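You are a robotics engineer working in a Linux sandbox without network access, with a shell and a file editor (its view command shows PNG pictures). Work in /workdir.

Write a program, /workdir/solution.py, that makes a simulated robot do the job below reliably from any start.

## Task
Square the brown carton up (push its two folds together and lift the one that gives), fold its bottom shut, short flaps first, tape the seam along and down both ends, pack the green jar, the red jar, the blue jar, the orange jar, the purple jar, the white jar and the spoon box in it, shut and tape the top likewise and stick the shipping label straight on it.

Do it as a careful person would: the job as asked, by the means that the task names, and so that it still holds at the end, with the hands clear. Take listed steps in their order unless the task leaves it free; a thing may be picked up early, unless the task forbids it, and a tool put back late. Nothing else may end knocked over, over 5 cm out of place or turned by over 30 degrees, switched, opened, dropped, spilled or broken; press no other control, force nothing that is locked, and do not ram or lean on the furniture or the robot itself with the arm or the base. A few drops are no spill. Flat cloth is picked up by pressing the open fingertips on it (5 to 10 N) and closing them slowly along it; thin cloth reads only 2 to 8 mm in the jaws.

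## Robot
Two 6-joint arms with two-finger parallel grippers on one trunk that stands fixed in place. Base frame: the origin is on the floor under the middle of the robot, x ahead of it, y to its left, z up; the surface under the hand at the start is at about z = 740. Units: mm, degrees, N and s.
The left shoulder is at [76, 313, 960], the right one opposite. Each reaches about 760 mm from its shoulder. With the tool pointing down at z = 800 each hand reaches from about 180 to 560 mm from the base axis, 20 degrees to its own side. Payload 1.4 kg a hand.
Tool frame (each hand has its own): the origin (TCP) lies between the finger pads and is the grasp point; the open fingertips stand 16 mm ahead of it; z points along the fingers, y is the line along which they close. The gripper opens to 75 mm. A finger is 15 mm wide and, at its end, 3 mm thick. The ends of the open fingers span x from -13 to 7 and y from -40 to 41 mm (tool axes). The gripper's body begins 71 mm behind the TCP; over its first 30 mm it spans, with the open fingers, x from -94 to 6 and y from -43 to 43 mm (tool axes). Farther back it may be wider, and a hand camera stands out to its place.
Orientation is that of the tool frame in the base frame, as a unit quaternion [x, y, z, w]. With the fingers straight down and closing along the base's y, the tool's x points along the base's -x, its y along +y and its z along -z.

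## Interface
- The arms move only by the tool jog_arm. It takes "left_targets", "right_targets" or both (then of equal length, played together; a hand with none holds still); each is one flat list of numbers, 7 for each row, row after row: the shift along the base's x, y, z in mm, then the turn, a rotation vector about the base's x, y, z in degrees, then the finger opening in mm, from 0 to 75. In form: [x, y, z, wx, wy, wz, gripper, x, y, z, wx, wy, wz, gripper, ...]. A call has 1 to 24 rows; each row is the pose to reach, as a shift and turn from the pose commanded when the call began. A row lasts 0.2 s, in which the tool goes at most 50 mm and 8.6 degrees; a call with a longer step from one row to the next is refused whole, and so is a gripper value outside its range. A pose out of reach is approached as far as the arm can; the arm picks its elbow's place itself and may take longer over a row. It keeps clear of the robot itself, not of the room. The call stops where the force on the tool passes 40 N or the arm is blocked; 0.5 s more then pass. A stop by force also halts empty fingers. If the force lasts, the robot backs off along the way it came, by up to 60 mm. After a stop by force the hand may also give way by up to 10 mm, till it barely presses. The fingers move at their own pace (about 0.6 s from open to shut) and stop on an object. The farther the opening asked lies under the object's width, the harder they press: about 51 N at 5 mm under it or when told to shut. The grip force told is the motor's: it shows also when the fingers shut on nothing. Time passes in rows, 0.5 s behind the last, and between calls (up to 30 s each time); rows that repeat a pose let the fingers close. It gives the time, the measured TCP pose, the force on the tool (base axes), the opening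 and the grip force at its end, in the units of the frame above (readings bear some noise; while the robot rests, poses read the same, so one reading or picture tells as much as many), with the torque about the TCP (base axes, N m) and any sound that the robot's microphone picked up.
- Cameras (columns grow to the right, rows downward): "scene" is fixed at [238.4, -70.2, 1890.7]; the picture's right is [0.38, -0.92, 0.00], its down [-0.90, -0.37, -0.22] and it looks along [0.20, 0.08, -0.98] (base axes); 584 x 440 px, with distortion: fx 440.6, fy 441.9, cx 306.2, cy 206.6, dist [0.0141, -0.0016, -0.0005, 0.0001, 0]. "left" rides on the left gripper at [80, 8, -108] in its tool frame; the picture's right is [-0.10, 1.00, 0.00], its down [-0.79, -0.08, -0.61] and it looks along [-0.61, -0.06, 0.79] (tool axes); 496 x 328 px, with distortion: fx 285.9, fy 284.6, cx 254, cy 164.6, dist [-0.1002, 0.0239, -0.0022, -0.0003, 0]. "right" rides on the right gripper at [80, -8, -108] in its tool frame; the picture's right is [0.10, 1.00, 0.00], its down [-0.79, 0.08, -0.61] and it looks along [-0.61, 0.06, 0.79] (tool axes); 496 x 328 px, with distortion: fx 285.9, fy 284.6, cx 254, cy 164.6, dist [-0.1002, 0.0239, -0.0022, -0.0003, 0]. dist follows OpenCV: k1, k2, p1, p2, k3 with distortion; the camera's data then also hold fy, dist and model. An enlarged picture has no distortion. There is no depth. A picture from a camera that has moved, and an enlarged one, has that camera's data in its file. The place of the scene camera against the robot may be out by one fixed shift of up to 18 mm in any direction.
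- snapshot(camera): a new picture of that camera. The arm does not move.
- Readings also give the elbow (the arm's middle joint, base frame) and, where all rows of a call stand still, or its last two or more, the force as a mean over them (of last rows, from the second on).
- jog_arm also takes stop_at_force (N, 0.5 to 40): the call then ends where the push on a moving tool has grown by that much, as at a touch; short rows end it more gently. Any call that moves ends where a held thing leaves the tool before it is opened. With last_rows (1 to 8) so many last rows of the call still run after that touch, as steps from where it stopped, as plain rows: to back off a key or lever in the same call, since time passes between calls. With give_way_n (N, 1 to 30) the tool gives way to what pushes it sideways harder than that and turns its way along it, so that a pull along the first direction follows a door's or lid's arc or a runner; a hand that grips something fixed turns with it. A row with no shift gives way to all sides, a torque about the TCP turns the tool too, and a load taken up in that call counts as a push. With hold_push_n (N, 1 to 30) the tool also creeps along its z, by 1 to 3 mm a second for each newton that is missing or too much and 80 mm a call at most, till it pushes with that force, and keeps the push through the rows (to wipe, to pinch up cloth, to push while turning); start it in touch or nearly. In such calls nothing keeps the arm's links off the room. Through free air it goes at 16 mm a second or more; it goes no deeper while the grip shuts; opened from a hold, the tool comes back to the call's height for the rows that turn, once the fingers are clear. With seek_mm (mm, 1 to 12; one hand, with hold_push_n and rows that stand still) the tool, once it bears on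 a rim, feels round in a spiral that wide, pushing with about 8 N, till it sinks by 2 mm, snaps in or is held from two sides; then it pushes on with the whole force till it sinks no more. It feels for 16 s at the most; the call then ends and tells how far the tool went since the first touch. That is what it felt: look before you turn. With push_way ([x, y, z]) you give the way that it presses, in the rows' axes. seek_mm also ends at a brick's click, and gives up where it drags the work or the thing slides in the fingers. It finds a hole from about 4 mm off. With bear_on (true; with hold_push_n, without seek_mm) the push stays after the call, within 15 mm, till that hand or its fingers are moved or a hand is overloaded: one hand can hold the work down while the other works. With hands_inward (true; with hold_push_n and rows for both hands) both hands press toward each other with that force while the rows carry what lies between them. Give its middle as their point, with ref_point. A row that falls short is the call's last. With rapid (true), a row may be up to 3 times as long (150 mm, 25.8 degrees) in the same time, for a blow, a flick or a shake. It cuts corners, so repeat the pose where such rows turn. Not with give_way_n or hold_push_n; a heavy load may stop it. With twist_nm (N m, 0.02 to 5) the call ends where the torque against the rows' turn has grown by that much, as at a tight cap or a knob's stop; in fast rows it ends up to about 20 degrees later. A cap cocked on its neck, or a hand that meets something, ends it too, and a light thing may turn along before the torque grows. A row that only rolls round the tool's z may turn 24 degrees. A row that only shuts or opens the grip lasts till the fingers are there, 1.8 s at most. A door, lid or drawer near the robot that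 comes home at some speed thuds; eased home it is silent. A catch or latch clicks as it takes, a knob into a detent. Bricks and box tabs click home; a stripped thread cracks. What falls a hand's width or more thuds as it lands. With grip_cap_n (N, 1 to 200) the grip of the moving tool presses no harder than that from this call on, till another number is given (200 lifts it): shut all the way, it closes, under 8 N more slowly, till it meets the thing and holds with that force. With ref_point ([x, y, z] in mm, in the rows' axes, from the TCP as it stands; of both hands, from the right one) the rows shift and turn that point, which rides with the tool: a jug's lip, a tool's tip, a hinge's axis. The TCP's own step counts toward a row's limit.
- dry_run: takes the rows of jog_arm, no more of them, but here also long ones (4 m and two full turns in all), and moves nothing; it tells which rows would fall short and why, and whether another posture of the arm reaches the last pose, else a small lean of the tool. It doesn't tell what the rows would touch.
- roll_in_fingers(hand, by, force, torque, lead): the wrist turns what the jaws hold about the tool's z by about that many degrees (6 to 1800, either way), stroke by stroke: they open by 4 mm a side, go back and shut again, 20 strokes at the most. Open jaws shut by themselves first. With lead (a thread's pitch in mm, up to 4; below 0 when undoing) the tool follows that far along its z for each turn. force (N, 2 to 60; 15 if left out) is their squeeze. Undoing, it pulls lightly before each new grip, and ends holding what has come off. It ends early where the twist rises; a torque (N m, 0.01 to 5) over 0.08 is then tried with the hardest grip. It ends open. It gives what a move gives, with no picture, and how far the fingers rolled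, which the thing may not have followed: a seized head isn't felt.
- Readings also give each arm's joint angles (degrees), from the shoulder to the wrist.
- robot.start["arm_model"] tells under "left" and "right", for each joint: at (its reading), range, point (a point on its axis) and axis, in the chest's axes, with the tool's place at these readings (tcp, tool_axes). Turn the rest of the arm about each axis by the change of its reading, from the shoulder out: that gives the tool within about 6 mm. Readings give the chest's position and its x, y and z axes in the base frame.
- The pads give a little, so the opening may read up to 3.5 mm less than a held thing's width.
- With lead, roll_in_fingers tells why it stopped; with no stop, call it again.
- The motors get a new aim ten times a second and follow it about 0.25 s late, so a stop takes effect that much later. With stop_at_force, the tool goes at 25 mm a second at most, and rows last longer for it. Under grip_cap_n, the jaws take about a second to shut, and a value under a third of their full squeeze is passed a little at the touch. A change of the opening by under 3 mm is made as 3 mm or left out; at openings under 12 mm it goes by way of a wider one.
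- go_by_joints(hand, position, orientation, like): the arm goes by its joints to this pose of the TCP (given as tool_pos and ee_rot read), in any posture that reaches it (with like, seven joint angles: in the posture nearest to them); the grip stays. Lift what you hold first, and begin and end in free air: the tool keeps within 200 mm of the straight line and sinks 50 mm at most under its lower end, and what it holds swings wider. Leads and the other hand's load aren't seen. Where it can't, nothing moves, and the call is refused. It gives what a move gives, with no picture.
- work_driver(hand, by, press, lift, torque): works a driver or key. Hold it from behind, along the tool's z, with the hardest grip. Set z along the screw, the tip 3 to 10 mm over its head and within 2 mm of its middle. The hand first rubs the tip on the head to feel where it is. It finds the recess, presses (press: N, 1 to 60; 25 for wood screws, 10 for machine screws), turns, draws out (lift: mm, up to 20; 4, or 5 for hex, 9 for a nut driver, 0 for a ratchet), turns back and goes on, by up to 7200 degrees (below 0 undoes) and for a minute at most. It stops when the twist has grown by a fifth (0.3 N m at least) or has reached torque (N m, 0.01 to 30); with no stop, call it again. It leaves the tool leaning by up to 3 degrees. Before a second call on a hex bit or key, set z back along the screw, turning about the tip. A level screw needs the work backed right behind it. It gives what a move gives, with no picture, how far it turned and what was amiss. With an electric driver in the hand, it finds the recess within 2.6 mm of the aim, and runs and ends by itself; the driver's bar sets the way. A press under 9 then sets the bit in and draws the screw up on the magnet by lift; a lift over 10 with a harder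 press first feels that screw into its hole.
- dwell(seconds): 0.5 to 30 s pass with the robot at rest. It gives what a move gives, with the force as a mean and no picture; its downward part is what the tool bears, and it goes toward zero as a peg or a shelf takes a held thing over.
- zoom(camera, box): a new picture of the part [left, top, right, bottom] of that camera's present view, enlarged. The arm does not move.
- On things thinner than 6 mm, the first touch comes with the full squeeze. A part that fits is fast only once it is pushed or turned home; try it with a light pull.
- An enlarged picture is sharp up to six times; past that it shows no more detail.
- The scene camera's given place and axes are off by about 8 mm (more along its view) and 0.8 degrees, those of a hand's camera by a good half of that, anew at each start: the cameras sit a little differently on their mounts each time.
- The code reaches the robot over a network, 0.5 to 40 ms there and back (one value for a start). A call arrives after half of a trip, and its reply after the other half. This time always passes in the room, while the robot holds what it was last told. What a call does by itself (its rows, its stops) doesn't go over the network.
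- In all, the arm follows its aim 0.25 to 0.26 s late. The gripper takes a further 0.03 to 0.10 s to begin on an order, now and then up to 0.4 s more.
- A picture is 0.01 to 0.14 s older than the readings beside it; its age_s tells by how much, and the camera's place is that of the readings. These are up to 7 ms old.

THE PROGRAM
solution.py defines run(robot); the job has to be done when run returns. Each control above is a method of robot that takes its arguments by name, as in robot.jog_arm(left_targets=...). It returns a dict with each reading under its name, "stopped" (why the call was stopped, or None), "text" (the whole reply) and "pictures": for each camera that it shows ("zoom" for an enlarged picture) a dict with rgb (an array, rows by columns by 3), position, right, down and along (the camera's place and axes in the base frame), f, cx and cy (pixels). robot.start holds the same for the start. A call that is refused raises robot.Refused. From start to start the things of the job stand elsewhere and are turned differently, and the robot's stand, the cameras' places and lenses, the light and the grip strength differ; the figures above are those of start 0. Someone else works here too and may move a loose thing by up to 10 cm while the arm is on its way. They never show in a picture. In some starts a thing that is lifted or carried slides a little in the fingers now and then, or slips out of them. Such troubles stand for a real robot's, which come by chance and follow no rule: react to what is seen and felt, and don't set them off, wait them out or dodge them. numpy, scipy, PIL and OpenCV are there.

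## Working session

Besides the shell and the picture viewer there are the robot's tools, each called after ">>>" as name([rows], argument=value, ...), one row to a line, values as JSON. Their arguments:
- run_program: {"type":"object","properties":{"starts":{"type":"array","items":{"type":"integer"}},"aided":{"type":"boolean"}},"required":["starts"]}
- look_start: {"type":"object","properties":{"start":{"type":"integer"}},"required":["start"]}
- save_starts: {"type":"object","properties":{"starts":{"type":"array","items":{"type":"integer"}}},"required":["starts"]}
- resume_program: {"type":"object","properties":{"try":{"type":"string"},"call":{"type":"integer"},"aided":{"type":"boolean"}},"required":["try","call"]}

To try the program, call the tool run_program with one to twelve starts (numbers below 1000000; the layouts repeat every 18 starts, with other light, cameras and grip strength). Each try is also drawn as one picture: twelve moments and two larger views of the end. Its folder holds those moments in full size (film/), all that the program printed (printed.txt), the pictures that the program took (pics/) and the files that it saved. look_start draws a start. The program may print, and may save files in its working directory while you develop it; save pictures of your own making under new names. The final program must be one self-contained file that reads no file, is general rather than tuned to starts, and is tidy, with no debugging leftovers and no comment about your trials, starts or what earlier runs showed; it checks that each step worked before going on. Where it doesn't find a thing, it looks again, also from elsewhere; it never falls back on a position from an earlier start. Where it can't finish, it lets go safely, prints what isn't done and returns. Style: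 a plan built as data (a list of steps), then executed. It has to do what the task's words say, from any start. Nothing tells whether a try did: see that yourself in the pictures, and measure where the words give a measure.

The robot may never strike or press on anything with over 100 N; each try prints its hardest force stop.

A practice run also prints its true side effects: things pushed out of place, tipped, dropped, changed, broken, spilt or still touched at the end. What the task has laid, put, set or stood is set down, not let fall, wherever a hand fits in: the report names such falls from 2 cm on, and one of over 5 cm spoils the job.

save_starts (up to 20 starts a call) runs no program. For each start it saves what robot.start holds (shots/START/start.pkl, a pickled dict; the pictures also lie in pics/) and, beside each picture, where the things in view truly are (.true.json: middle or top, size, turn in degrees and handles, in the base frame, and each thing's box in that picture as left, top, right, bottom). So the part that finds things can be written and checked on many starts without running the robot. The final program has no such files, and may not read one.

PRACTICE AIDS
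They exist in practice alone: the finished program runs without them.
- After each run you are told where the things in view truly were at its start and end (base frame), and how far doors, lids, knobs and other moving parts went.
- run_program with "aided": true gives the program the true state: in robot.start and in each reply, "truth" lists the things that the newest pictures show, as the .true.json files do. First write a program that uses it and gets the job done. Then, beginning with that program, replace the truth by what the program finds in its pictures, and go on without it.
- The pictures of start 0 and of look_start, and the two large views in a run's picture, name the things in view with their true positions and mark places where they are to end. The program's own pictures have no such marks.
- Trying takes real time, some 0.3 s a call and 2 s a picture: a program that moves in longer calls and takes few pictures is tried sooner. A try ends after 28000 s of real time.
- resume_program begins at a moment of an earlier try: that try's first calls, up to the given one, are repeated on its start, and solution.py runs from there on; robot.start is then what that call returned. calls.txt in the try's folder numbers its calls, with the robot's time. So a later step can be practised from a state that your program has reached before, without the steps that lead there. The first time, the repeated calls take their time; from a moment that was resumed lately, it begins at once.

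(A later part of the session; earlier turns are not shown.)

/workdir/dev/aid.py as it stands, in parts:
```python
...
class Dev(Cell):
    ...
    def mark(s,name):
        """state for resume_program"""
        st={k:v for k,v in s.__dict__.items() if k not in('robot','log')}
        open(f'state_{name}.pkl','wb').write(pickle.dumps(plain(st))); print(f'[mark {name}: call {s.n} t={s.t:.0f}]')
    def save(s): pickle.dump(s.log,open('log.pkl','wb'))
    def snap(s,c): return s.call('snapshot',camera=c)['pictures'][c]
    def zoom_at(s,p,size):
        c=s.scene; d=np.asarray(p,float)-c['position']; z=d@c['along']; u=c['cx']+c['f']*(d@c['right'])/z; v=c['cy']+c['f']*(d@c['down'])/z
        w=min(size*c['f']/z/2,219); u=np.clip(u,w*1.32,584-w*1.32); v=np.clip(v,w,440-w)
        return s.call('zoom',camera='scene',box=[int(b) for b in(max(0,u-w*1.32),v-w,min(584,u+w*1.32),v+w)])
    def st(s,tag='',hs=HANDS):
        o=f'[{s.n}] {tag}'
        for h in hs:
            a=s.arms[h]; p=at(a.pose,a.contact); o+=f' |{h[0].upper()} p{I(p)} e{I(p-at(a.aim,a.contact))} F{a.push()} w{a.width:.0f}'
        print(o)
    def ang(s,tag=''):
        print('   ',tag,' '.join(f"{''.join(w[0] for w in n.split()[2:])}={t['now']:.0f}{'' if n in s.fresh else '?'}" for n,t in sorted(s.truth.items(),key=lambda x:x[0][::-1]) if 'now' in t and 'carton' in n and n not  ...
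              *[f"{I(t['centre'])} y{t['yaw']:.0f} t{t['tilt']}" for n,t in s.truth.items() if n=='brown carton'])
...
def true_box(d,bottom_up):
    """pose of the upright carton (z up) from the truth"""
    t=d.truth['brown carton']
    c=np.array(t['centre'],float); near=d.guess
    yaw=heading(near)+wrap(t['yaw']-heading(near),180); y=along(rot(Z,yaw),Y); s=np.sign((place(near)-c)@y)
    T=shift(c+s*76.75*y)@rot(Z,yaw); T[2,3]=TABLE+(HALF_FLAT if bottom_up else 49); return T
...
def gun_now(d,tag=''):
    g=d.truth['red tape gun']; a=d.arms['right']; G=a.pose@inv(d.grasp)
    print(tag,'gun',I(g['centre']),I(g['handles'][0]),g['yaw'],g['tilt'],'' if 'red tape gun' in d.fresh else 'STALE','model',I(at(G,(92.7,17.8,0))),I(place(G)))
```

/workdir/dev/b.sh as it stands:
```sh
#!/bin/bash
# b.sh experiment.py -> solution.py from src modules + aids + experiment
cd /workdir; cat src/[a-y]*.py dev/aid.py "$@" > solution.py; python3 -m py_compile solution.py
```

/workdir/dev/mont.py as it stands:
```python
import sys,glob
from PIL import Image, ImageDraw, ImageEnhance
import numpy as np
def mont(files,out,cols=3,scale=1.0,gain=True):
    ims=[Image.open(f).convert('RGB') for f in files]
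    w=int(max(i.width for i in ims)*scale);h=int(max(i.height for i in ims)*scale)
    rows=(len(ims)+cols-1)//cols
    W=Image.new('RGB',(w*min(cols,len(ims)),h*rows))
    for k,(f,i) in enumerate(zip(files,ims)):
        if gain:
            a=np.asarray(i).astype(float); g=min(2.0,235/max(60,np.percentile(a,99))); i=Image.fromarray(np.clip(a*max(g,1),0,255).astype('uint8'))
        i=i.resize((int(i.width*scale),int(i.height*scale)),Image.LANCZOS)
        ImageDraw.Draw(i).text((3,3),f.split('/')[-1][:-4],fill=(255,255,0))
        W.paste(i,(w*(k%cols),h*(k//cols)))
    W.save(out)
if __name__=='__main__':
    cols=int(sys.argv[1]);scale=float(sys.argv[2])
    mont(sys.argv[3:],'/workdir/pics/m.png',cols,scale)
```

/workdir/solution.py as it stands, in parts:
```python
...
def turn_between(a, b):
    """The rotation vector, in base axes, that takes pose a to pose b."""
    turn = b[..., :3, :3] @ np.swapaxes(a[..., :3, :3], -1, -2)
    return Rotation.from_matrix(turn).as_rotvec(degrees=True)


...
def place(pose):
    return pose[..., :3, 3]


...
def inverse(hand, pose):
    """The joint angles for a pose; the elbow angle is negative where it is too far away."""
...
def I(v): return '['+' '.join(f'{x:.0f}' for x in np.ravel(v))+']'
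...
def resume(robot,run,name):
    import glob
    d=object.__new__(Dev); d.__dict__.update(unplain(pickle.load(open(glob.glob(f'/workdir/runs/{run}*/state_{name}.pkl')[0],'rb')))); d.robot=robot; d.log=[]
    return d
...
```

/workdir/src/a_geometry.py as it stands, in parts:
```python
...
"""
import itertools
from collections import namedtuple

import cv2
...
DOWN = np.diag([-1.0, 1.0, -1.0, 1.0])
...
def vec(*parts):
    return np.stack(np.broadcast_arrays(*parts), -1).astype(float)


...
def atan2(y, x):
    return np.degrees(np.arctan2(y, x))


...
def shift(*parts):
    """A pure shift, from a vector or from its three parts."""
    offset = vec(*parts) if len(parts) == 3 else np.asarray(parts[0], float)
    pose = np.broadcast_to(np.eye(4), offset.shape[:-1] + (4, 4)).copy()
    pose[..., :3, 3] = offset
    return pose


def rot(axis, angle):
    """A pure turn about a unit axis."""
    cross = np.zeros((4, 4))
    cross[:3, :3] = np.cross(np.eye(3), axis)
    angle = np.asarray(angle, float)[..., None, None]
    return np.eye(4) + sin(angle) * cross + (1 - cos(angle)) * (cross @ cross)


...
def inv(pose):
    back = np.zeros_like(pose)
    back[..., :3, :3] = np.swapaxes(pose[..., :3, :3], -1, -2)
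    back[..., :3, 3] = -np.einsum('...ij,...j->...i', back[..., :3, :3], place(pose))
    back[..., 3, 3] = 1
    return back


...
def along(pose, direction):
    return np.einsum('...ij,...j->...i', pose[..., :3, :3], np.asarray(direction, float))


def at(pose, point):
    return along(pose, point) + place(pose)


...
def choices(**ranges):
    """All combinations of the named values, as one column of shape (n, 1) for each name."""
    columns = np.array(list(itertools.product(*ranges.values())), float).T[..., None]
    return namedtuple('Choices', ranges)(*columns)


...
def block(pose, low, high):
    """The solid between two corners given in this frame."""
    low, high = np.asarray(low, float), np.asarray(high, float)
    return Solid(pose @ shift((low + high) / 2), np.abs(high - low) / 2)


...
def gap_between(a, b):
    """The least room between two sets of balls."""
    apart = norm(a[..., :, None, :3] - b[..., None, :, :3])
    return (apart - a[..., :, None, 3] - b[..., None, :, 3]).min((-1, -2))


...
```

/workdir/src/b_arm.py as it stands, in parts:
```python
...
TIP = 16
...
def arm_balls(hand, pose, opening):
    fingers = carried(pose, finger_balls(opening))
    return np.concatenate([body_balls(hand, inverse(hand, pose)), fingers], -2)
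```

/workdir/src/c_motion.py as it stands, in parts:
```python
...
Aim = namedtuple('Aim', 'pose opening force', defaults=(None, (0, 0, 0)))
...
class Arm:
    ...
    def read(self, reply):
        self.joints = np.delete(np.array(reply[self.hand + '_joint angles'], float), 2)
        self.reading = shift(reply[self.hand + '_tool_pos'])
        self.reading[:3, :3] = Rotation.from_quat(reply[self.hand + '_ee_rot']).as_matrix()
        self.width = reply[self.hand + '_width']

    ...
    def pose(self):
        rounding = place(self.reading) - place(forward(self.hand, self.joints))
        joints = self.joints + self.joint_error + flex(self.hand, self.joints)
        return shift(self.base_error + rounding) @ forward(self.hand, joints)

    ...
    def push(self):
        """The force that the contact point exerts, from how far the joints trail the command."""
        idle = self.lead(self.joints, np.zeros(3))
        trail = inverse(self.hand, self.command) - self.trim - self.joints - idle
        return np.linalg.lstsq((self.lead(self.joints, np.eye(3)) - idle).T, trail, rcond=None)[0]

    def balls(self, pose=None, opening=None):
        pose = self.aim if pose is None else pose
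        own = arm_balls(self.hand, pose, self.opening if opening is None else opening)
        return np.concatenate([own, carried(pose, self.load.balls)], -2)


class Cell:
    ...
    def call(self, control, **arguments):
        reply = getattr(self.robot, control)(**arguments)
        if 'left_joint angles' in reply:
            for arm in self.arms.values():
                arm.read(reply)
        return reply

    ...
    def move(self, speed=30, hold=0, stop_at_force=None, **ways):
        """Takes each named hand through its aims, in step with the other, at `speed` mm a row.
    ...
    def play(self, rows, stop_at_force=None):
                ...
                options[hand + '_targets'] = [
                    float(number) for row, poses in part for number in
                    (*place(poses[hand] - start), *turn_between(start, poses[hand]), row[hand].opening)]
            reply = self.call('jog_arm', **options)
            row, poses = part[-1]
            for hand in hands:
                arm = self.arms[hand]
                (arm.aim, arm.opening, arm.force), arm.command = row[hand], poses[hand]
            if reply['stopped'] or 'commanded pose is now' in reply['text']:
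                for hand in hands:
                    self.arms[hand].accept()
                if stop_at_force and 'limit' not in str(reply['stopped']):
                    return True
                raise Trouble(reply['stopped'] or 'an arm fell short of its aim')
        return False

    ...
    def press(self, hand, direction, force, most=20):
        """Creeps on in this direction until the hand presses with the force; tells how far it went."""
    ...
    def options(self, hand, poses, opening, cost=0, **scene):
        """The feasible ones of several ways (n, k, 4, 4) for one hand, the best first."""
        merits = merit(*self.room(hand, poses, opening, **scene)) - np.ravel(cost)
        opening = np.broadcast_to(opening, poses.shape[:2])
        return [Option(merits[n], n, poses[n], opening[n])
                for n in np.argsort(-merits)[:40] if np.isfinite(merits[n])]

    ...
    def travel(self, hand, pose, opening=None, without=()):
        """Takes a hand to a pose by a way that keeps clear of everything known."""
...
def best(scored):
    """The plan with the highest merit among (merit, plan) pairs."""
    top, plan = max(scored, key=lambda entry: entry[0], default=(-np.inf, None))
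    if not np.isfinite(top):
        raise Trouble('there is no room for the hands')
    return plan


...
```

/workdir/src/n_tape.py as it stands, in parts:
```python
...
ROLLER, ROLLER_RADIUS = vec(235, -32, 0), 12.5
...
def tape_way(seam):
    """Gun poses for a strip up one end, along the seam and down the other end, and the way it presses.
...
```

>>> resume_program(try="029_start6", call=90, aided=true)

```text
start 6: the program ran to its end; ended at 218 s after 22 calls; force stops 0; side effects: tape gun is still touched; picture: runs/031_start6/film.png
truly, at the start (base frame, mm): brown carton middle [373.0, 5.0, 742.0], turned -90.0 degrees; green jar middle [244.0, 161.0, 768.0], turned 162.0 degrees; brown carton inside top [333.0, 5.0, 818.0], turned -90.0 degrees; red jar middle [242.0, 236.0, 768.0], turned 97.0 degrees; blue jar middle [449.0, 180.0, 768.0], turned 134.0 degrees; orange jar middle [317.0, 239.0, 768.0], turned -89.0 degrees; purple jar middle [575.0, 93.0, 768.0], turned -171.0 degrees; white jar middle [446.0, 279.0, 768.0], turned -28.0 degrees; spoon box middle [600.0, 204.0, 756.0], turned 100.0 degrees; shipping label middle [483.0, -465.0, 815.0], turned -90.0 degrees; brown carton front bottom flap middle [289.0, 5.0, 742.0], turned to 0.0 degrees (shut 90.0, open 0.0); brown carton left bottom flap middle [293.0, 40.0, 748.0], turned to 0.0 degrees (shut 90.0, open 0.0); brown carton back bottom flap middle [289.0, -145.0, 751.0], turned to 0.0 degrees (shut 90.0, open 0.0); brown carton left wall middle [373.0, 40.0, 748.0], turned to 2.0 degrees (shut 90.0, open 0.0); brown carton back wall middle [373.0, -145.0, 751.0], turned to 178.0 degrees (shut 90.0, open 0.0); brown carton right bottom flap middle [293.0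, -180.0, 744.0], turned to -0.0 degrees (shut 90.0, open 0.0)
truly, at the end (base frame, mm): brown carton middle [318.0, -118.0, 861.0], turned -46.0 degrees; green jar middle [244.0, 161.0, 768.0], turned 162.0 degrees; red jar middle [242.0, 236.0, 768.0], turned 97.0 degrees; orange jar middle [317.0, 239.0, 768.0], turned -89.0 degrees; purple jar middle [575.0, 93.0, 768.0], turned -171.0 degrees; white jar middle [446.0, 279.0, 768.0], turned -28.0 degrees; spoon box middle [600.0, 204.0, 756.0], turned 100.0 degrees; shipping label middle [483.0, -465.0, 815.0], turned -90.0 degrees; red tape gun middle [507.0, -201.0, 1043.0], turned 72.0 degrees; brown carton right bottom flap middle [425.0, -117.0, 905.0], turned to 87.5 degrees (shut 90.0, open 0.0); brown carton back bottom flap middle [408.0, -32.0, 931.0], turned to 50.9 degrees (shut 90.0, open 0.0); brown carton front bottom flap middle [339.0, -97.0, 931.0], turned to 51.5 degrees (shut 90.0, open 0.0); brown carton right wall middle [451.0, -145.0, 861.0], turned to 89.3 degrees (shut 90.0, open 0.0); brown carton back wall middle [429.0, -12.0, 861.0], turned to 90.7 degrees (shut 90.0, open 0.0); red baby shorts middle [434.0, 470.0, 768.0], its own corners (two of the hem, then the upper outer ends) [[416.0, 415.0, 745.0], [380.0, 486.0, 745.0], [438.0, 509.0, 745.0], [470.0, 514.0, 746.0]], the middle of its top edge [425.0, 547.0, 773.0], 33% lying open; brown carton left bottom flap middle [322.0, -12.0, 903.0], turned to 89.9 degrees (shut 90.0, open 0.0)
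truly, parts that move: brown carton front bottom flap turns from 90 (shut) to 0 (open) degrees: 0 at the start, -1.5 to 90.3 on the way, 51.5 at the end; brown carton left bottom flap turns from 90 (shut) to 0 (open) degrees: 0 at the start, 0 to 152.2 on the way, 89.9 at the end; brown carton back bottom flap turns from 90 (shut) to 0 (open) degrees: 0 at the start, -1.5 to 89.6 on the way, 50.9 at the end; brown carton left wall turns from 90 (shut) to 0 (open) degrees: 2 at the start, 2 to 89.8 on the way, 89.3 at the end; brown carton back wall turns from 90 (shut) to 0 (open) degrees: 178 at the start, 90.2 to 178 on the way, 90.7 at the end; brown carton right bottom flap turns from 90 (shut) to 0 (open) degrees: -0 at the start, -0 to 143.2 on the way, 87.5 at the end; brown carton right wall turns from 90 (shut) to 0 (open) degrees: 89.8 at the start, 86.7 to 89.8 on the way, 89.3 at the end; brown carton left top flap turns from 90 (shut) to 0 (open) degrees: -0 at the start, -0 to -0 on the way, -0 at the end
{'name': 'red tape gun', 'centre': [406.0, -331.0, 769.0], 'size': [307.0, 125.0, 58.0], 'yaw': 2.0, 'tilt': 0, 'foot_top_z': [740.0, 798.0], 'handles': [[314.0, -352.0, 769.0]]}
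[316 -412 769] 41.99999999999999
lifted gun [407 -322 838] [314 -343 838] 2.0 0  model [400 -324 839] [308 -344 839]
{'name': 'red tape gun', 'centre': [372.0, -322.0, 769.0], 'size': [307.0, 125.0, 58.0], 'yaw': 42.0, 'tilt': 0, 'foot_top_z': [740.0, 798.0], 'handles': [[315.0, -398.0, 769.0]]}
[mark laid: call 101 t=196]
lifted gun [365 -312 840] [307 -387 839] 42.0 0  model [365 -315 842] [308 -390 840]
[108]  |L p[358 340 1030] e[10 -11 1] F[ 1.   0.2 -4.2] w0 |R p[331 -370 822] e[-7 8 2] F[-3.3 -2.3  3.5] w22
[373 -65 910] 134.0
[43, 45, 41, 41, 41, 42, 46, 47, 32, 30, 28, 26, 26, 47, 43]
ready gun [507 -201 1043] [494 -193 1136] 72.0 92  model [510 -203 1043] [499 -193 1136]
[112]  |L p[358 340 1030] e[10 -11 1] F[ 1.   0.2 -4.2] w0 |R p[512 -179 1106] e[-7 9 5] F[-1.3  0.   0.2] w22
[mark held: call 112 t=218]
```

```bash
cd /workdir; cat > dev/t15.py <<'E'
import sys,pickle,re,glob; sys.path.insert(0,'/workdir')
from solution import *
for run,name in(('026','sq'),('026','mv'),('026','up'),('027','yaw'),('027','short'),('029','long'),('031','laid'),('031','held')):
    d=resume(None,run,name)
    print(name,*[f"{h} {(a.joints-inverse(h,a.command)).round(1)} {I(place(a.reading)-place(a.command))} {turn_between(a.command,a.reading)}" for h,a in d.arms.items()],sep='\n   ')
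E
python3 dev/t15.py; python3 dev/mont.py 3 0.9 $(ls runs/031_start6/pics/*.png | grep -v /000_)
```

```text
sq
   left [ 0.  -0.2  0.4 -0.5  0.2  0.2] [-0 0 -0] [ 0.  -0.2  0.2]
   right [-0.1  0.2 -0.1  0.3  0.2  0.1] [-0 -1 -0] [-0.   0.4 -0.3]
mv
   left [ 0.2 -0.1 -0.  -0.   0.3  0.2] [-0 -0 0] [ 0.3 -0.  -0.1]
   right [-0.1 -0.1  0.   0.1  0.1  0.2] [0 -0 0] [-0.1  0.2 -0.2]
up
   left [-0.   0.   0.1 -0.  -0.2  0.1] [-0 -1 -1] [-0.2  0.  -0. ]
   right [-0.1  0.1 -0.   0.2 -0.4  0. ] [-0 1 -0] [0.4 0.1 0. ]
yaw
   left [-2.1  3.  -3.4  0.2 -2.  -0.8] [12 -12 -1] [0.2 0.1 0. ]
   right [ 1.  -2.   3.6 -2.2 -0.1  1.2] [-7 8 0] [ 0.  0. -0.]
short
   left [-0.3  3.7 -4.5  0.9 -0.2 -0.3] [12 -11 -0] [0.  0.1 0. ]
   right [ 1.5 -1.   1.7 -1.4 -0.1  1.7] [-8 9 -1] [ 0.2  0.4 -0. ]
long
   left [ 2.7  2.  -2.1  0.4  0.8  2.4] [10 -12 1] [-0.2  0.2 -0.1]
   right [ 1.4 -1.9  1.7  0.3  0.4  1.6] [-8 8 -0] [ 0.1  0.  -0.2]
laid
   left [ 2.7  2.  -2.1  0.4  0.8  2.4] [10 -12 1] [-0.1  0.2 -0.1]
   right [ 1.3 -1.8  2.6 -0.9  0.3  1.3] [-8 8 -1] [-0.1 -0.1 -0. ]
held
   left [ 2.7  1.9 -2.1  0.4  0.8  2.4] [10 -11 1] [-0.1  0.2 -0.1]
   right [ 1.5 -1.3  1.6  3.3  2.   1. ] [-13 8 -13] [ 0.   4.2 -0.6]
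```

View /workdir/pics/m.png

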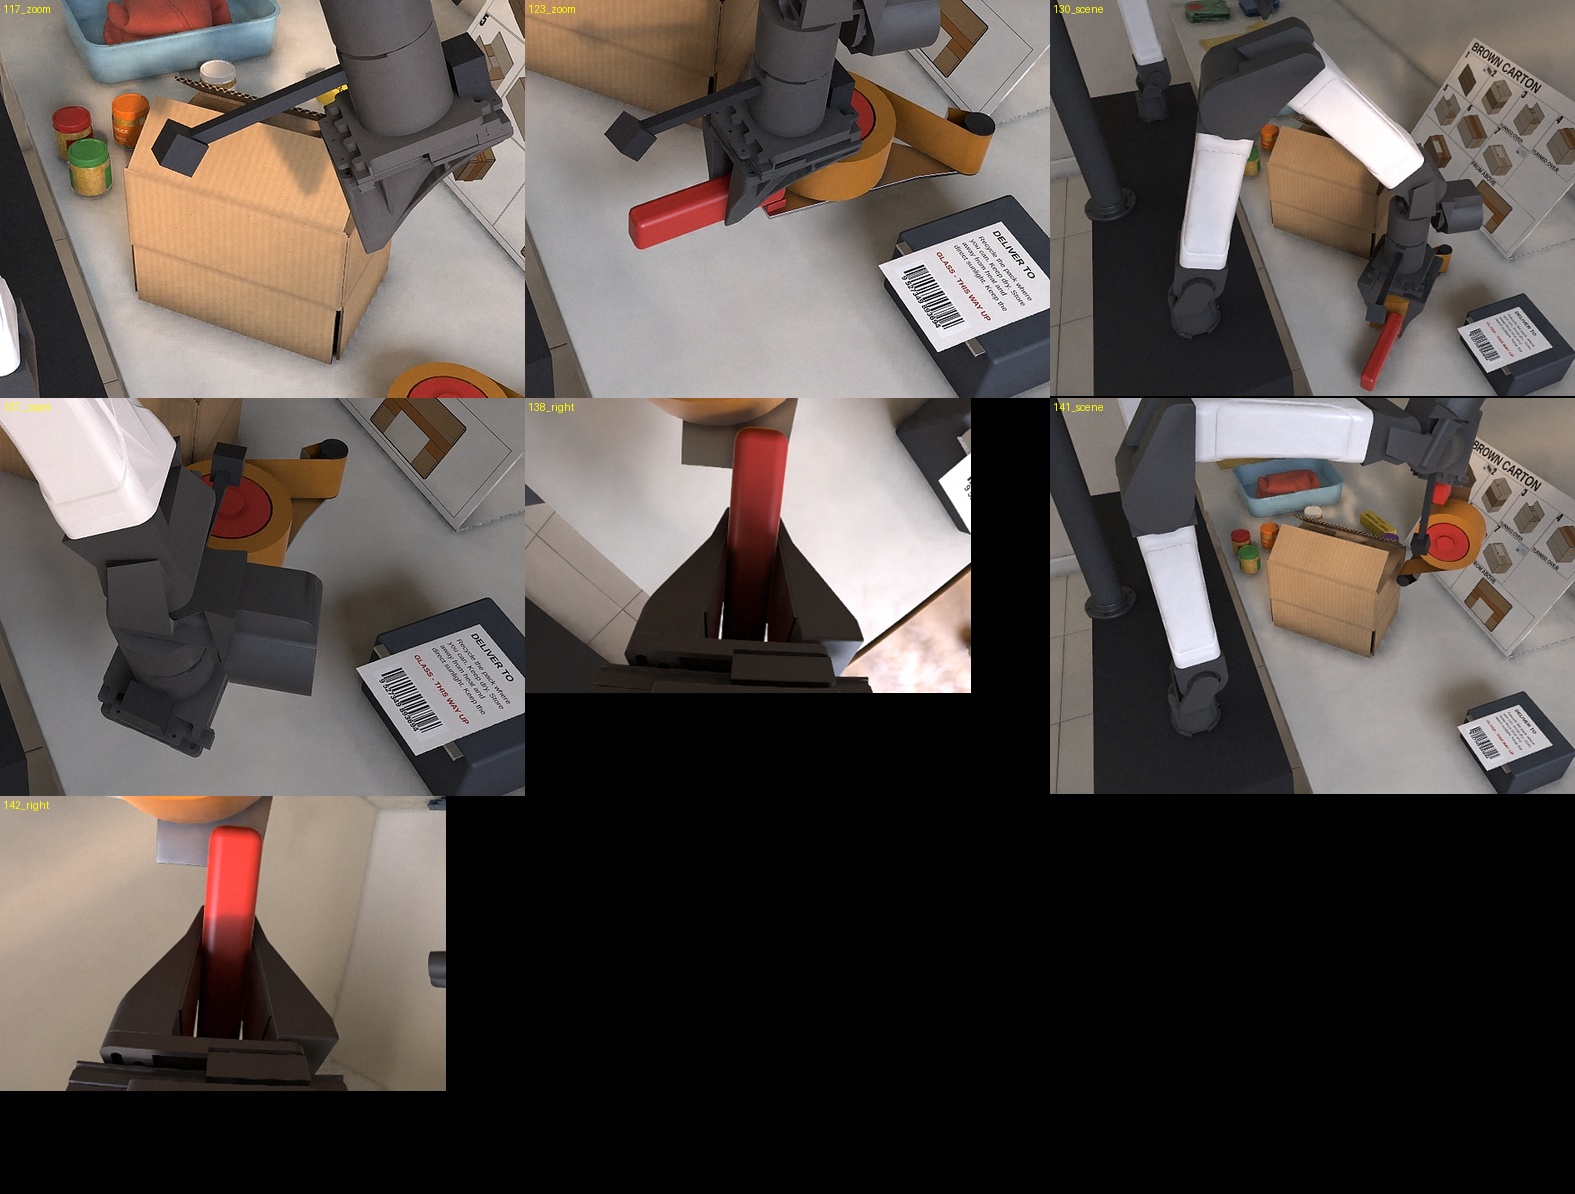

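```bash
cd /workdir; python3 - <<'E'
s=open('src/c_motion.py').read()
s=s.replace("if reply['stopped'] or 'commanded pose is now' in reply['text']:","if reply['stopped'] or re.search('commanded pose is now|out of reach', reply['text']):")
open('src/c_motion.py','w').write(s)
s=open('src/a_geometry.py').read()
s=s.replace("import itertools\n","import itertools\nimport re\n")
open('src/a_geometry.py','w').write(s)
E
cat >> src/n_tape.py <<'E'


def press_options(cell, seam, spots, opening, others):
    """Ways for the left fingertips to come down on the flaps, clear of the balls `others`."""
    c = choices(spot=range(len(spots)), spin=(0, 180), lean=range(-60, 61, 15), tilt=(0,))
    x, y = np.array(spots, float)[c.spot.astype(int)].transpose(2, 0, 1)
    poses = (seam @ shift(x, y, vec(75, 40, 20, 0)) @ rot(Y, c.lean) @ rot(Z, c.spin) @ DOWN @ shift(-1, 0, -TIP))
    apart = np.array([gap_between(balls, others).min() for balls in arm_balls('left', poses[:, -1], opening)])
    cost = np.abs(c.lean.ravel()) / 200 + np.where(apart > 10, np.maximum(0, 1 - apart / 40), np.inf)
    return cell.options('left', poses, opening, cost, without=['carton'],
                        touched=[block(seam, (-113, -78, -90), (113, 78, 0))])
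E
cat > dev/x8.py <<'E'
def run(robot):
    d=resume(robot,'031','held'); L,R=d.arms['left'],d.arms['right']
    try:
        if 'FAKE' not in globals(): L.command=shift(10,-11.5,0)@L.command; R.command=shift(-8,8,0)@R.command
        box=true_box(d,1); seam=box@shift(0,0,49); G,N=tape_way(seam); P=G@d.grasp; R.contact=at(inv(d.grasp),ROLLER)
        def rep(tag,pic=True):
            r=d.call('dwell',seconds=.6); p=at(inv(seam)@R.pose,R.contact); Gn=inv(seam)@R.pose@inv(d.grasp)
            print(tag,'roller',I(p),'e',I(atan2(-Gn[2,0],-Gn[0,0])),'axis',I(100*Gn[:3,2]),'F',along(inv(seam),R.push()),'felt',along(inv(seam),-np.array(r['right_mean force'])-4.6*Z),'L',r['left_mean force'],end='')
            if pic: d.zoom_at(at(R.pose,R.contact),230)
            d.ang()
        o=best((o.merit,o) for o in press_options(d,seam,[(80,0)],44,R.balls(P[:7]))); print(o.merit,o.way[-1][:3,2])
        d.travel('left',o.way[0],44); d.move(speed=12,left=[Aim(o.way[1],44,-6*Z),Aim(o.way[2],44,-10*Z),Aim(o.way[3],44,-14*Z)]); print(d.press('left',-Z,19)); d.st(); d.snap('left')
        d.move(speed=15,hold=1,right=Aim(P[0])); rep('0'); gun_now(d)
        F=3.5
        d.move(speed=8,hold=1,right=[Aim(P[1]),Aim(P[1],None,F*N[1])]); rep('1'); d.mark('touch')
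        d.move(speed=8,hold=1,right=[Aim(P[k],None,F*N[k]) for k in(2,)]); rep('2')
        d.move(speed=8,hold=1,right=[Aim(P[k],None,F*N[k]) for k in(3,4,5)]); rep('5')
        d.move(speed=10,hold=1,right=[Aim(P[k],None,F*N[k]) for k in(6,)]); rep('6'); d.snap('left'); gun_now(d); d.mark('half')
    finally: d.save()
E
dev/b.sh dev/x8.py; time python3 dev/fake.py 6 | cut -c1-200 | head -3
```

```text
2.0083333333333333 [ 0.5 -0.5 -0.7]
20.0
[134]  |L p[287 32 855] e[-31 39 -36] F[-0. -0. -0.] w44 |R p[502 -171 914] e[24 2 16] F[-1.2 -0.6 -3. ] w0
real	0m1.313s
user	0m1.345s
sys	0m0.121s
```

>>> resume_program(try="031_start6", call=112, aided=true)

```text
start 6: the program ran to its end; ended at 242 s after 20 calls; force stops 0; side effects: carton back bottom is still touched; carton front bottom is still touched; tape gun is still touched; picture: runs/032_start6/film.png
truly, at the start (base frame, mm): brown carton middle [373.0, 5.0, 742.0], turned -90.0 degrees; green jar middle [244.0, 161.0, 768.0], turned 162.0 degrees; brown carton inside top [333.0, 5.0, 818.0], turned -90.0 degrees; red jar middle [242.0, 236.0, 768.0], turned 97.0 degrees; blue jar middle [449.0, 180.0, 768.0], turned 134.0 degrees; orange jar middle [317.0, 239.0, 768.0], turned -89.0 degrees; purple jar middle [575.0, 93.0, 768.0], turned -171.0 degrees; white jar middle [446.0, 279.0, 768.0], turned -28.0 degrees; spoon box middle [600.0, 204.0, 756.0], turned 100.0 degrees; shipping label middle [483.0, -465.0, 815.0], turned -90.0 degrees; brown carton front bottom flap middle [289.0, 5.0, 742.0], turned to 0.0 degrees (shut 90.0, open 0.0); brown carton left bottom flap middle [293.0, 40.0, 748.0], turned to 0.0 degrees (shut 90.0, open 0.0); brown carton back bottom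 flap middle [289.0, -145.0, 751.0], turned to 0.0 degrees (shut 90.0, open 0.0); brown carton left wall middle [373.0, 40.0, 748.0], turned to 2.0 degrees (shut 90.0, open 0.0); brown carton back wall middle [373.0, -145.0, 751.0], turned to 178.0 degrees (shut 90.0, open 0.0); brown carton right bottom flap middle [293.0, -180.0, 744.0], turned to -0.0 degrees (shut 90.0, open 0.0)
truly, at the end (base frame, mm): brown carton middle [318.0, -123.0, 861.0], turned -46.0 degrees; green jar middle [244.0, 161.0, 768.0], turned 162.0 degrees; brown carton inside top [373.0, -69.0, 901.0], turned -46.0 degrees; red jar middle [242.0, 236.0, 768.0], turned 97.0 degrees; blue jar middle [449.0, 180.0, 768.0], turned 134.0 degrees; orange jar middle [317.0, 239.0, 768.0], turned -89.0 degrees; purple jar middle [575.0, 93.0, 768.0], turned -171.0 degrees; white jar middle [446.0, 279.0, 768.0], turned -28.0 degrees; spoon box middle [600.0, 204.0, 756.0], turned 100.0 degrees; shipping label middle [483.0, -465.0, 815.0], turned -90.0 degrees; brown carton left bottom flap middle [322.0, -17.0, 902.0], turned to 92.2 degrees (shut 90.0, open 0.0); brown carton left wall middle [296.0, 10.0, 861.0], turned to 89.5 degrees (shut 90.0, open 0.0); red tape gun middle [401.0, -96.0, 1071.0], turned -42.0 degrees; brown carton back bottom flap middle [402.0, -43.0, 907.0], turned to 90.4 degrees (shut 90.0, open 0.0); brown carton front bottom flap middle [346.0, -96.0, 907.0], turned to 90.5 degrees (shut 90.0, open 0.0); brown carton back wall middle [429.0, -16.0, 861.0], turned to 90.5 degrees (shut 90.0, open 0.0)
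truly, parts that move: brown carton front bottom flap turns from 90 (shut) to 0 (open) degrees: 0 at the start, 0 to 90.5 on the way, 90.5 at the end; brown carton left bottom flap turns from 90 (shut) to 0 (open) degrees: 0 at the start, 0 to 92.2 on the way, 92.2 at the end; brown carton back bottom flap turns from 90 (shut) to 0 (open) degrees: 0 at the start, 0 to 90.4 on the way, 90.4 at the end; brown carton left wall turns from 90 (shut) to 0 (open) degrees: 2 at the start, 2 to 89.5 on the way, 89.5 at the end; brown carton back wall turns from 90 (shut) to 0 (open) degrees: 178 at the start, 90.5 to 178 on the way, 90.5 at the end; brown carton right bottom flap turns from 90 (shut) to 0 (open) degrees: -0 at the start, -0 to 91.5 on the way, 91.5 at the end; brown carton right wall turns from 90 (shut) to 0 (open) degrees: 89.3 at the start, 89.3 to 89.3 on the way, 89.3 at the end; brown carton front top flap turns from 90 (shut) to 0 (open) degrees: 0.6 at the start, 0.6 to 0.6 on the way, 0.6 at the end
2.0083333333333333 [ 0.5 -0.5 -0.7]
0
[115]  |L p[308 4 902] e[-10 11 -8] F[  5.4  -5.1 -20.7] w44 |R p[473 -164 901] e[-5 9 4] F[ 1.1  1.4 -2.8] w22
0 roller [-152 -2 -48] e [92] axis [0 100 -0] F [ 0.5 -3.4 -4.3] felt [-0.1  0.2 -1.4] L [-6.12, 7.0, 25.76]     lw=89 rw=89? bbf=90 lbf=92 rbf=92? fbf=90 [318 -123 861] y-46 t90
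 gun [515 -210 1003] [502 -202 1097] 75.0 92  model [518 -212 1003] [507 -202 1096]
1 roller [-126 -1 -49] e [92] axis [-1 100 -1] F [ 3.4 -0.4 -0.6] felt [ 5.1  0.2 -1.5] L [-5.88, 7.02, 26.11]     lw=90 rw=89? bbf=90 lbf=92 rbf=92? fbf=90 [318 -123 861] y-46 t90
[mark touch: call 122 t=231]
2 roller [-126 -2 -5] e [90] axis [-0 100 -0] F [ 3.4 -0.7 -1.1] felt [3.5 0.4 0.1] L [-5.73, 6.79, 25.58]     lw=90 rw=89? bbf=90 lbf=92 rbf=92? fbf=90 [318 -123 861] y-46 t90
5 roller [-102 2 11] e [83] axis [0 100 1] F [-0.4 -0.5 -4.1] felt [ 0.5  0.7 -3.1] L [-5.55, 6.35, 25.11]     lw=90 rw=89? bbf=90 lbf=92 rbf=92? fbf=90 [318 -123 861] y-46 t90
6 roller [-41 2 11] e [72] axis [0 100 1] F [-0.  -0.6 -3.9] felt [ 0.5  0.7 -3.9] L [-5.4, 6.31, 24.55]     lw=90 rw=89? bbf=90 lbf=92 rbf=92? fbf=90 [318 -123 861] y-46 t90
 gun [401 -96 1071] [367 -64 1153] -42.0 91  model [403 -97 1071] [372 -64 1154]
[mark half: call 132 t=242]
```

```bash
cd /workdir; python3 dev/mont.py 3 0.9 $(ls runs/032_start6/pics/*.png | grep -v /000_ | tail -7)
```

```text
(no output)
```

View /workdir/pics/m.png

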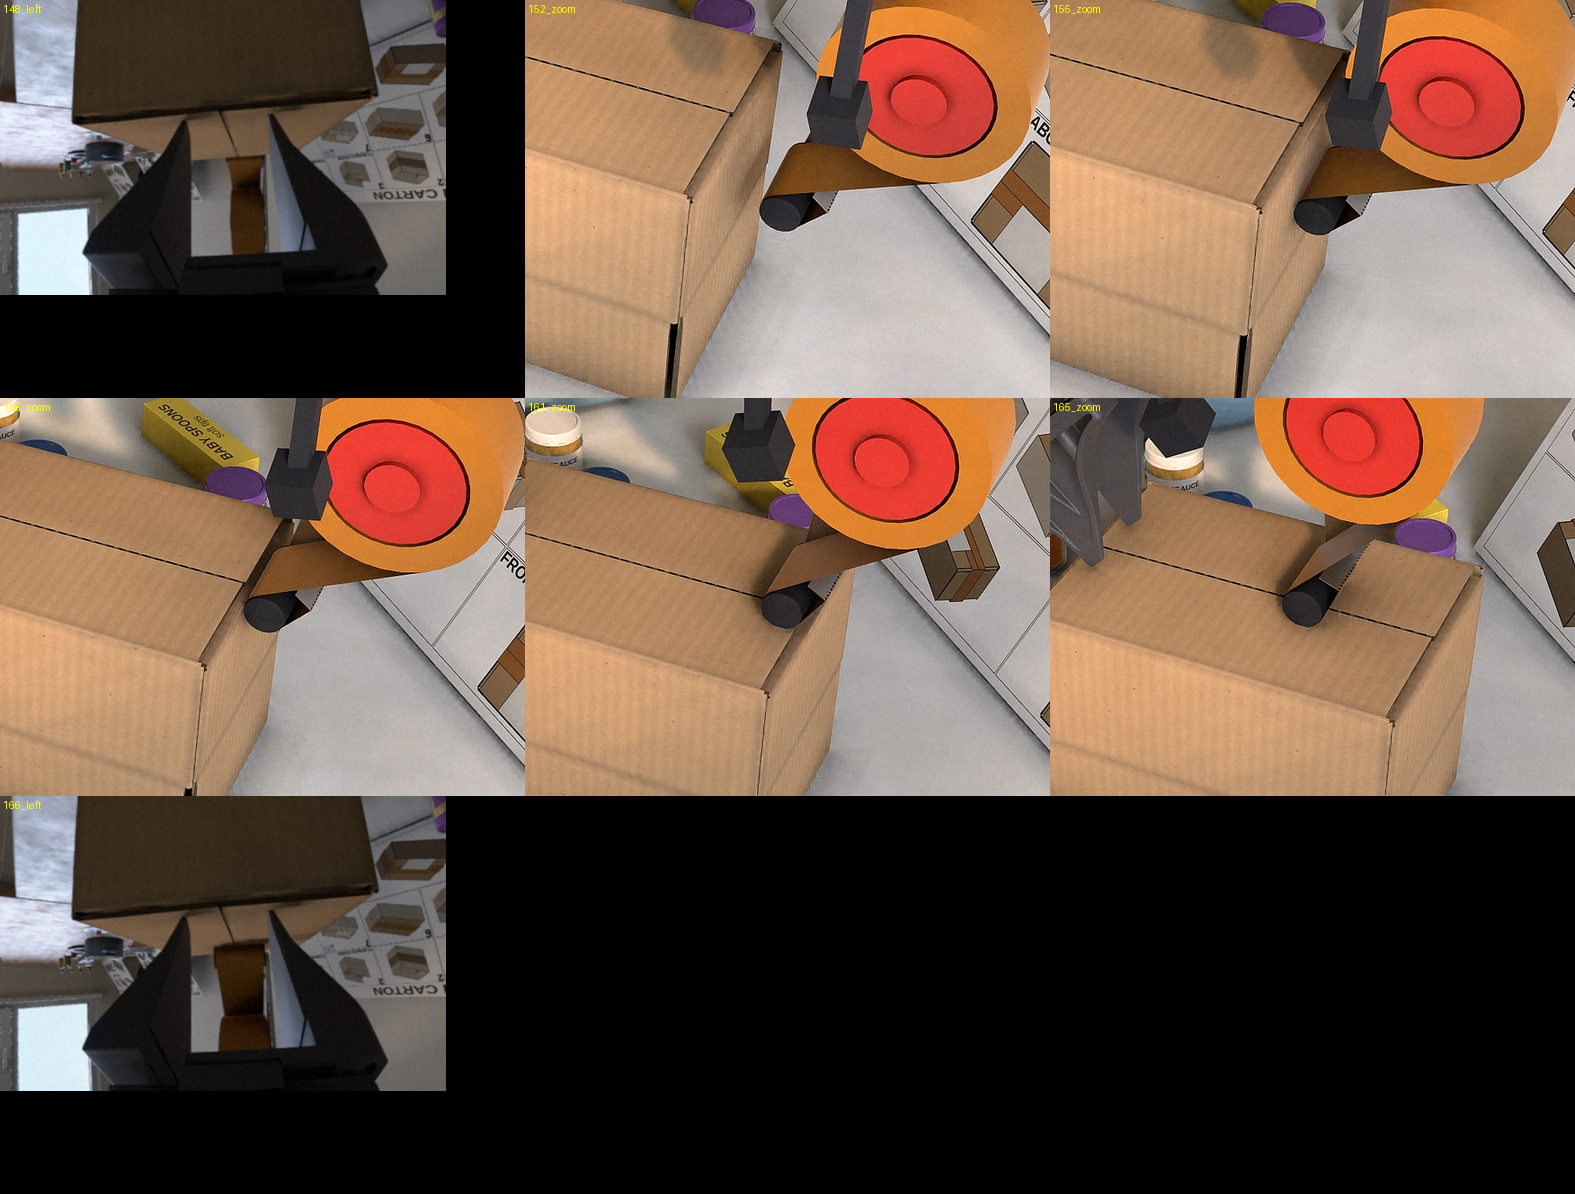

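```bash
cd /workdir; cat >> dev/aid.py <<'E'
def tape_rep(d,seam,tag,pic=230):
    R=d.arms['right']; r=d.call('dwell',seconds=.6); p=at(inv(seam)@R.pose,R.contact); Gn=inv(seam)@R.pose@inv(d.grasp)
    print(tag,'roller',I(p),'e',I(atan2(-Gn[2,0],-Gn[0,0])),'axis',I(100*Gn[:3,2]),'F',along(inv(seam),R.push()),'felt',along(inv(seam),-np.array(r['right_mean force'])-4.6*Z),'w',r['right_width'],end='')
    if pic: d.zoom_at(at(R.pose,R.contact),pic)
    d.ang()
E
cat > dev/x8.py <<'E'
def run(robot):
    d=resume(robot,'032','touch'); L,R=d.arms['left'],d.arms['right']
    try:
        box=true_box(d,1); seam=box@shift(0,0,49); G,N=tape_way(seam); P=G@d.grasp
        for i,F in enumerate((5.5,7.5,10)):
            d.move(speed=8,hold=5,right=[Aim(shift(0,0,12*i)@P[1],None,F*N[1])]); tape_rep(d,seam,F,0)
            d.move(speed=6,hold=1,right=[Aim(shift(0,0,12*i+12)@P[1],None,F*N[1])]); tape_rep(d,seam,F,160)
        F=8
        d.move(speed=8,hold=1,right=[Aim(P[k],None,F*N[k]) for k in(2,3,4,5)]); tape_rep(d,seam,5)
        d.move(speed=10,hold=1,right=[Aim(P[k],None,F*N[k]) for k in(6,)]); tape_rep(d,seam,6); gun_now(d); d.mark('half')
    finally: d.save()
E
dev/b.sh dev/x8.py; time python3 dev/fake.py 6 | cut -c1-200 | head -3
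```

```text
5.5 roller [-60 3 -38] e [102] axis [-7 100 -1] F [ 0.7  0.5 -4. ] felt [ 0.   0.  -4.6] w 0.0     lw=90 rw=89 bbf=90 lbf=92 rbf=92 fbf=90 [318 -123 861] y-46 t90
5.5 roller [-60 3 -26] e [102] axis [-7 100 -1] F [ 0.7  0.5 -4. ] felt [ 0.   0.  -4.6] w 0.0     lw=90 rw=89 bbf=90 lbf=92 rbf=92 fbf=90 [318 -123 861] y-46 t90
7.5 roller [-31 13 -22] e [107] axis [-9 100 1] F [ 1.4 -0.6 -5.4] felt [ 0.   0.  -4.6] w 0.0     lw=90 rw=89 bbf=90 lbf=92 rbf=92 fbf=90 [318 -123 861] y-46 t90
real	0m1.463s
user	0m1.069s
sys	0m0.098s
```

>>> resume_program(try="032_start6", call=122, aided=true)

```text
start 6: the program ran to its end; ended at 255 s after 21 calls; force stops 0; side effects: carton back bottom is still touched; carton front bottom is still touched; tape gun is still touched; picture: runs/033_start6/film.png
truly, at the start (base frame, mm): brown carton middle [373.0, 5.0, 742.0], turned -90.0 degrees; green jar middle [244.0, 161.0, 768.0], turned 162.0 degrees; brown carton inside top [333.0, 5.0, 818.0], turned -90.0 degrees; red jar middle [242.0, 236.0, 768.0], turned 97.0 degrees; blue jar middle [449.0, 180.0, 768.0], turned 134.0 degrees; orange jar middle [317.0, 239.0, 768.0], turned -89.0 degrees; purple jar middle [575.0, 93.0, 768.0], turned -171.0 degrees; white jar middle [446.0, 279.0, 768.0], turned -28.0 degrees; spoon box middle [600.0, 204.0, 756.0], turned 100.0 degrees; shipping label middle [483.0, -465.0, 815.0], turned -90.0 degrees; brown carton front bottom flap middle [289.0, 5.0, 742.0], turned to 0.0 degrees (shut 90.0, open 0.0); brown carton left bottom flap middle [293.0, 40.0, 748.0], turned to 0.0 degrees (shut 90.0, open 0.0); brown carton back bottom flap middle [289.0, -145.0, 751.0], turned to 0.0 degrees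 (shut 90.0, open 0.0); brown carton left wall middle [373.0, 40.0, 748.0], turned to 2.0 degrees (shut 90.0, open 0.0); brown carton back wall middle [373.0, -145.0, 751.0], turned to 178.0 degrees (shut 90.0, open 0.0); brown carton right bottom flap middle [293.0, -180.0, 744.0], turned to -0.0 degrees (shut 90.0, open 0.0)
truly, at the end (base frame, mm): brown carton middle [318.0, -123.0, 861.0], turned -46.0 degrees; green jar middle [244.0, 161.0, 768.0], turned 162.0 degrees; brown carton inside top [373.0, -70.0, 901.0], turned -46.0 degrees; red jar middle [242.0, 236.0, 768.0], turned 97.0 degrees; blue jar middle [449.0, 180.0, 768.0], turned 134.0 degrees; orange jar middle [317.0, 239.0, 768.0], turned -89.0 degrees; purple jar middle [575.0, 93.0, 768.0], turned -171.0 degrees; white jar middle [446.0, 279.0, 768.0], turned -28.0 degrees; spoon box middle [600.0, 204.0, 756.0], turned 100.0 degrees; shipping label middle [483.0, -465.0, 815.0], turned -90.0 degrees; brown carton left bottom flap middle [322.0, -17.0, 901.0], turned to 92.7 degrees (shut 90.0, open 0.0); brown carton left wall middle [295.0, 10.0, 861.0], turned to 89.6 degrees (shut 90.0, open 0.0); red tape gun middle [404.0, -108.0, 1070.0], turned -43.0 degrees; brown carton back bottom flap middle [401.0, -43.0, 907.0], turned to 90.4 degrees (shut 90.0, open 0.0); brown carton front bottom flap middle [345.0, -97.0, 907.0], turned to 90.5 degrees (shut 90.0, open 0.0); brown carton back wall middle [429.0, -17.0, 861.0], turned to 90.4 degrees (shut 90.0, open 0.0)
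truly, parts that move: brown carton front bottom flap turns from 90 (shut) to 0 (open) degrees: 0 at the start, 0 to 90.5 on the way, 90.5 at the end; brown carton left bottom flap turns from 90 (shut) to 0 (open) degrees: 0 at the start, 0 to 92.7 on the way, 92.7 at the end; brown carton back bottom flap turns from 90 (shut) to 0 (open) degrees: 0 at the start, 0 to 90.4 on the way, 90.4 at the end; brown carton left wall turns from 90 (shut) to 0 (open) degrees: 2 at the start, 2 to 89.6 on the way, 89.6 at the end; brown carton back wall turns from 90 (shut) to 0 (open) degrees: 178 at the start, 90.4 to 178 on the way, 90.4 at the end; brown carton right bottom flap turns from 90 (shut) to 0 (open) degrees: -0 at the start, -0 to 91.6 on the way, 91.6 at the end; brown carton right wall turns from 90 (shut) to 0 (open) degrees: 89.3 at the start, 89.3 to 89.3 on the way, 89.3 at the end; brown carton left top flap turns from 90 (shut) to 0 (open) degrees: -0 at the start, -0 to -0 on the way, -0 at the end
5.5 roller [-120 -1 -50] e [93] axis [-1 100 -0] F [ 5.1 -0.2 -0.8] felt [ 5.4  0.8 -1.8] w 21.9     lw=90? rw=89? bbf=90 lbf=92 rbf=92? fbf=90 [318 -123 861] y-46 t90
[125] ['heard: rip']
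5.5 roller [-120 -1 -40] e [93] axis [-1 100 -0] F [4.8 1.6 1.5] felt [ 5.5 -0.   0.7] w 21.9     lw=90? rw=89? bbf=90 lbf=92 rbf=92 fbf=90 [318 -123 861] y-46 t90
7.5 roller [-116 1 -38] e [94] axis [-1 100 0] F [ 6.9 -1.  -1.1] felt [ 6.1 -0.3  0.1] w 21.9     lw=90? rw=89? bbf=90 lbf=92 rbf=92 fbf=90 [318 -123 861] y-46 t90
7.5 roller [-116 2 -29] e [93] axis [-1 100 1] F [6.8 0.2 0.7] felt [7.  0.7 1. ] w 21.9     lw=90? rw=89? bbf=90 lbf=92 rbf=92? fbf=90 [318 -123 861] y-46 t90
10 roller [-110 3 -27] e [94] axis [-1 100 1] F [ 9.1 -1.3 -1.4] felt [ 9.9  1.3 -1.4] w 22.2     lw=90? rw=89? bbf=90 lbf=92 rbf=92? fbf=90 [318 -123 861] y-46 t90
[135] ['heard: rip']
10 roller [-109 4 -17] e [95] axis [-1 100 1] F [ 8.9 -0.3  0.1] felt [8.5 0.  1.2] w 22.4     lw=90? rw=89? bbf=90 lbf=92 rbf=92? fbf=90 [318 -123 861] y-46 t90
5 roller [-121 30 -8] e [80] axis [3 100 9] F [ 2.7  0.5 -0.8] felt [ 3.  -0.3 -0.2] w 21.9     lw=90? rw=89? bbf=90 lbf=92 rbf=92? fbf=90 [318 -123 861] y-46 t90
[141] ['heard: rip']
6 roller [-50 9 9] e [70] axis [1 100 3] F [ 1.2  0.1 -6.7] felt [ 1.2  0.7 -9.1] w 21.9     lw=90 rw=89? bbf=90 lbf=93 rbf=92? fbf=90 [318 -123 861] y-46 t90
 gun [404 -108 1070] [368 -73 1151] -43.0 91  model [404 -108 1069] [373 -72 1150]
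[mark half: call 143 t=255]
```

```bash
cd /workdir; python3 dev/mont.py 3 0.9 $(ls runs/033_start6/pics/*.png | grep -v /000_ | tail -5)
```

```text
(no output)
```

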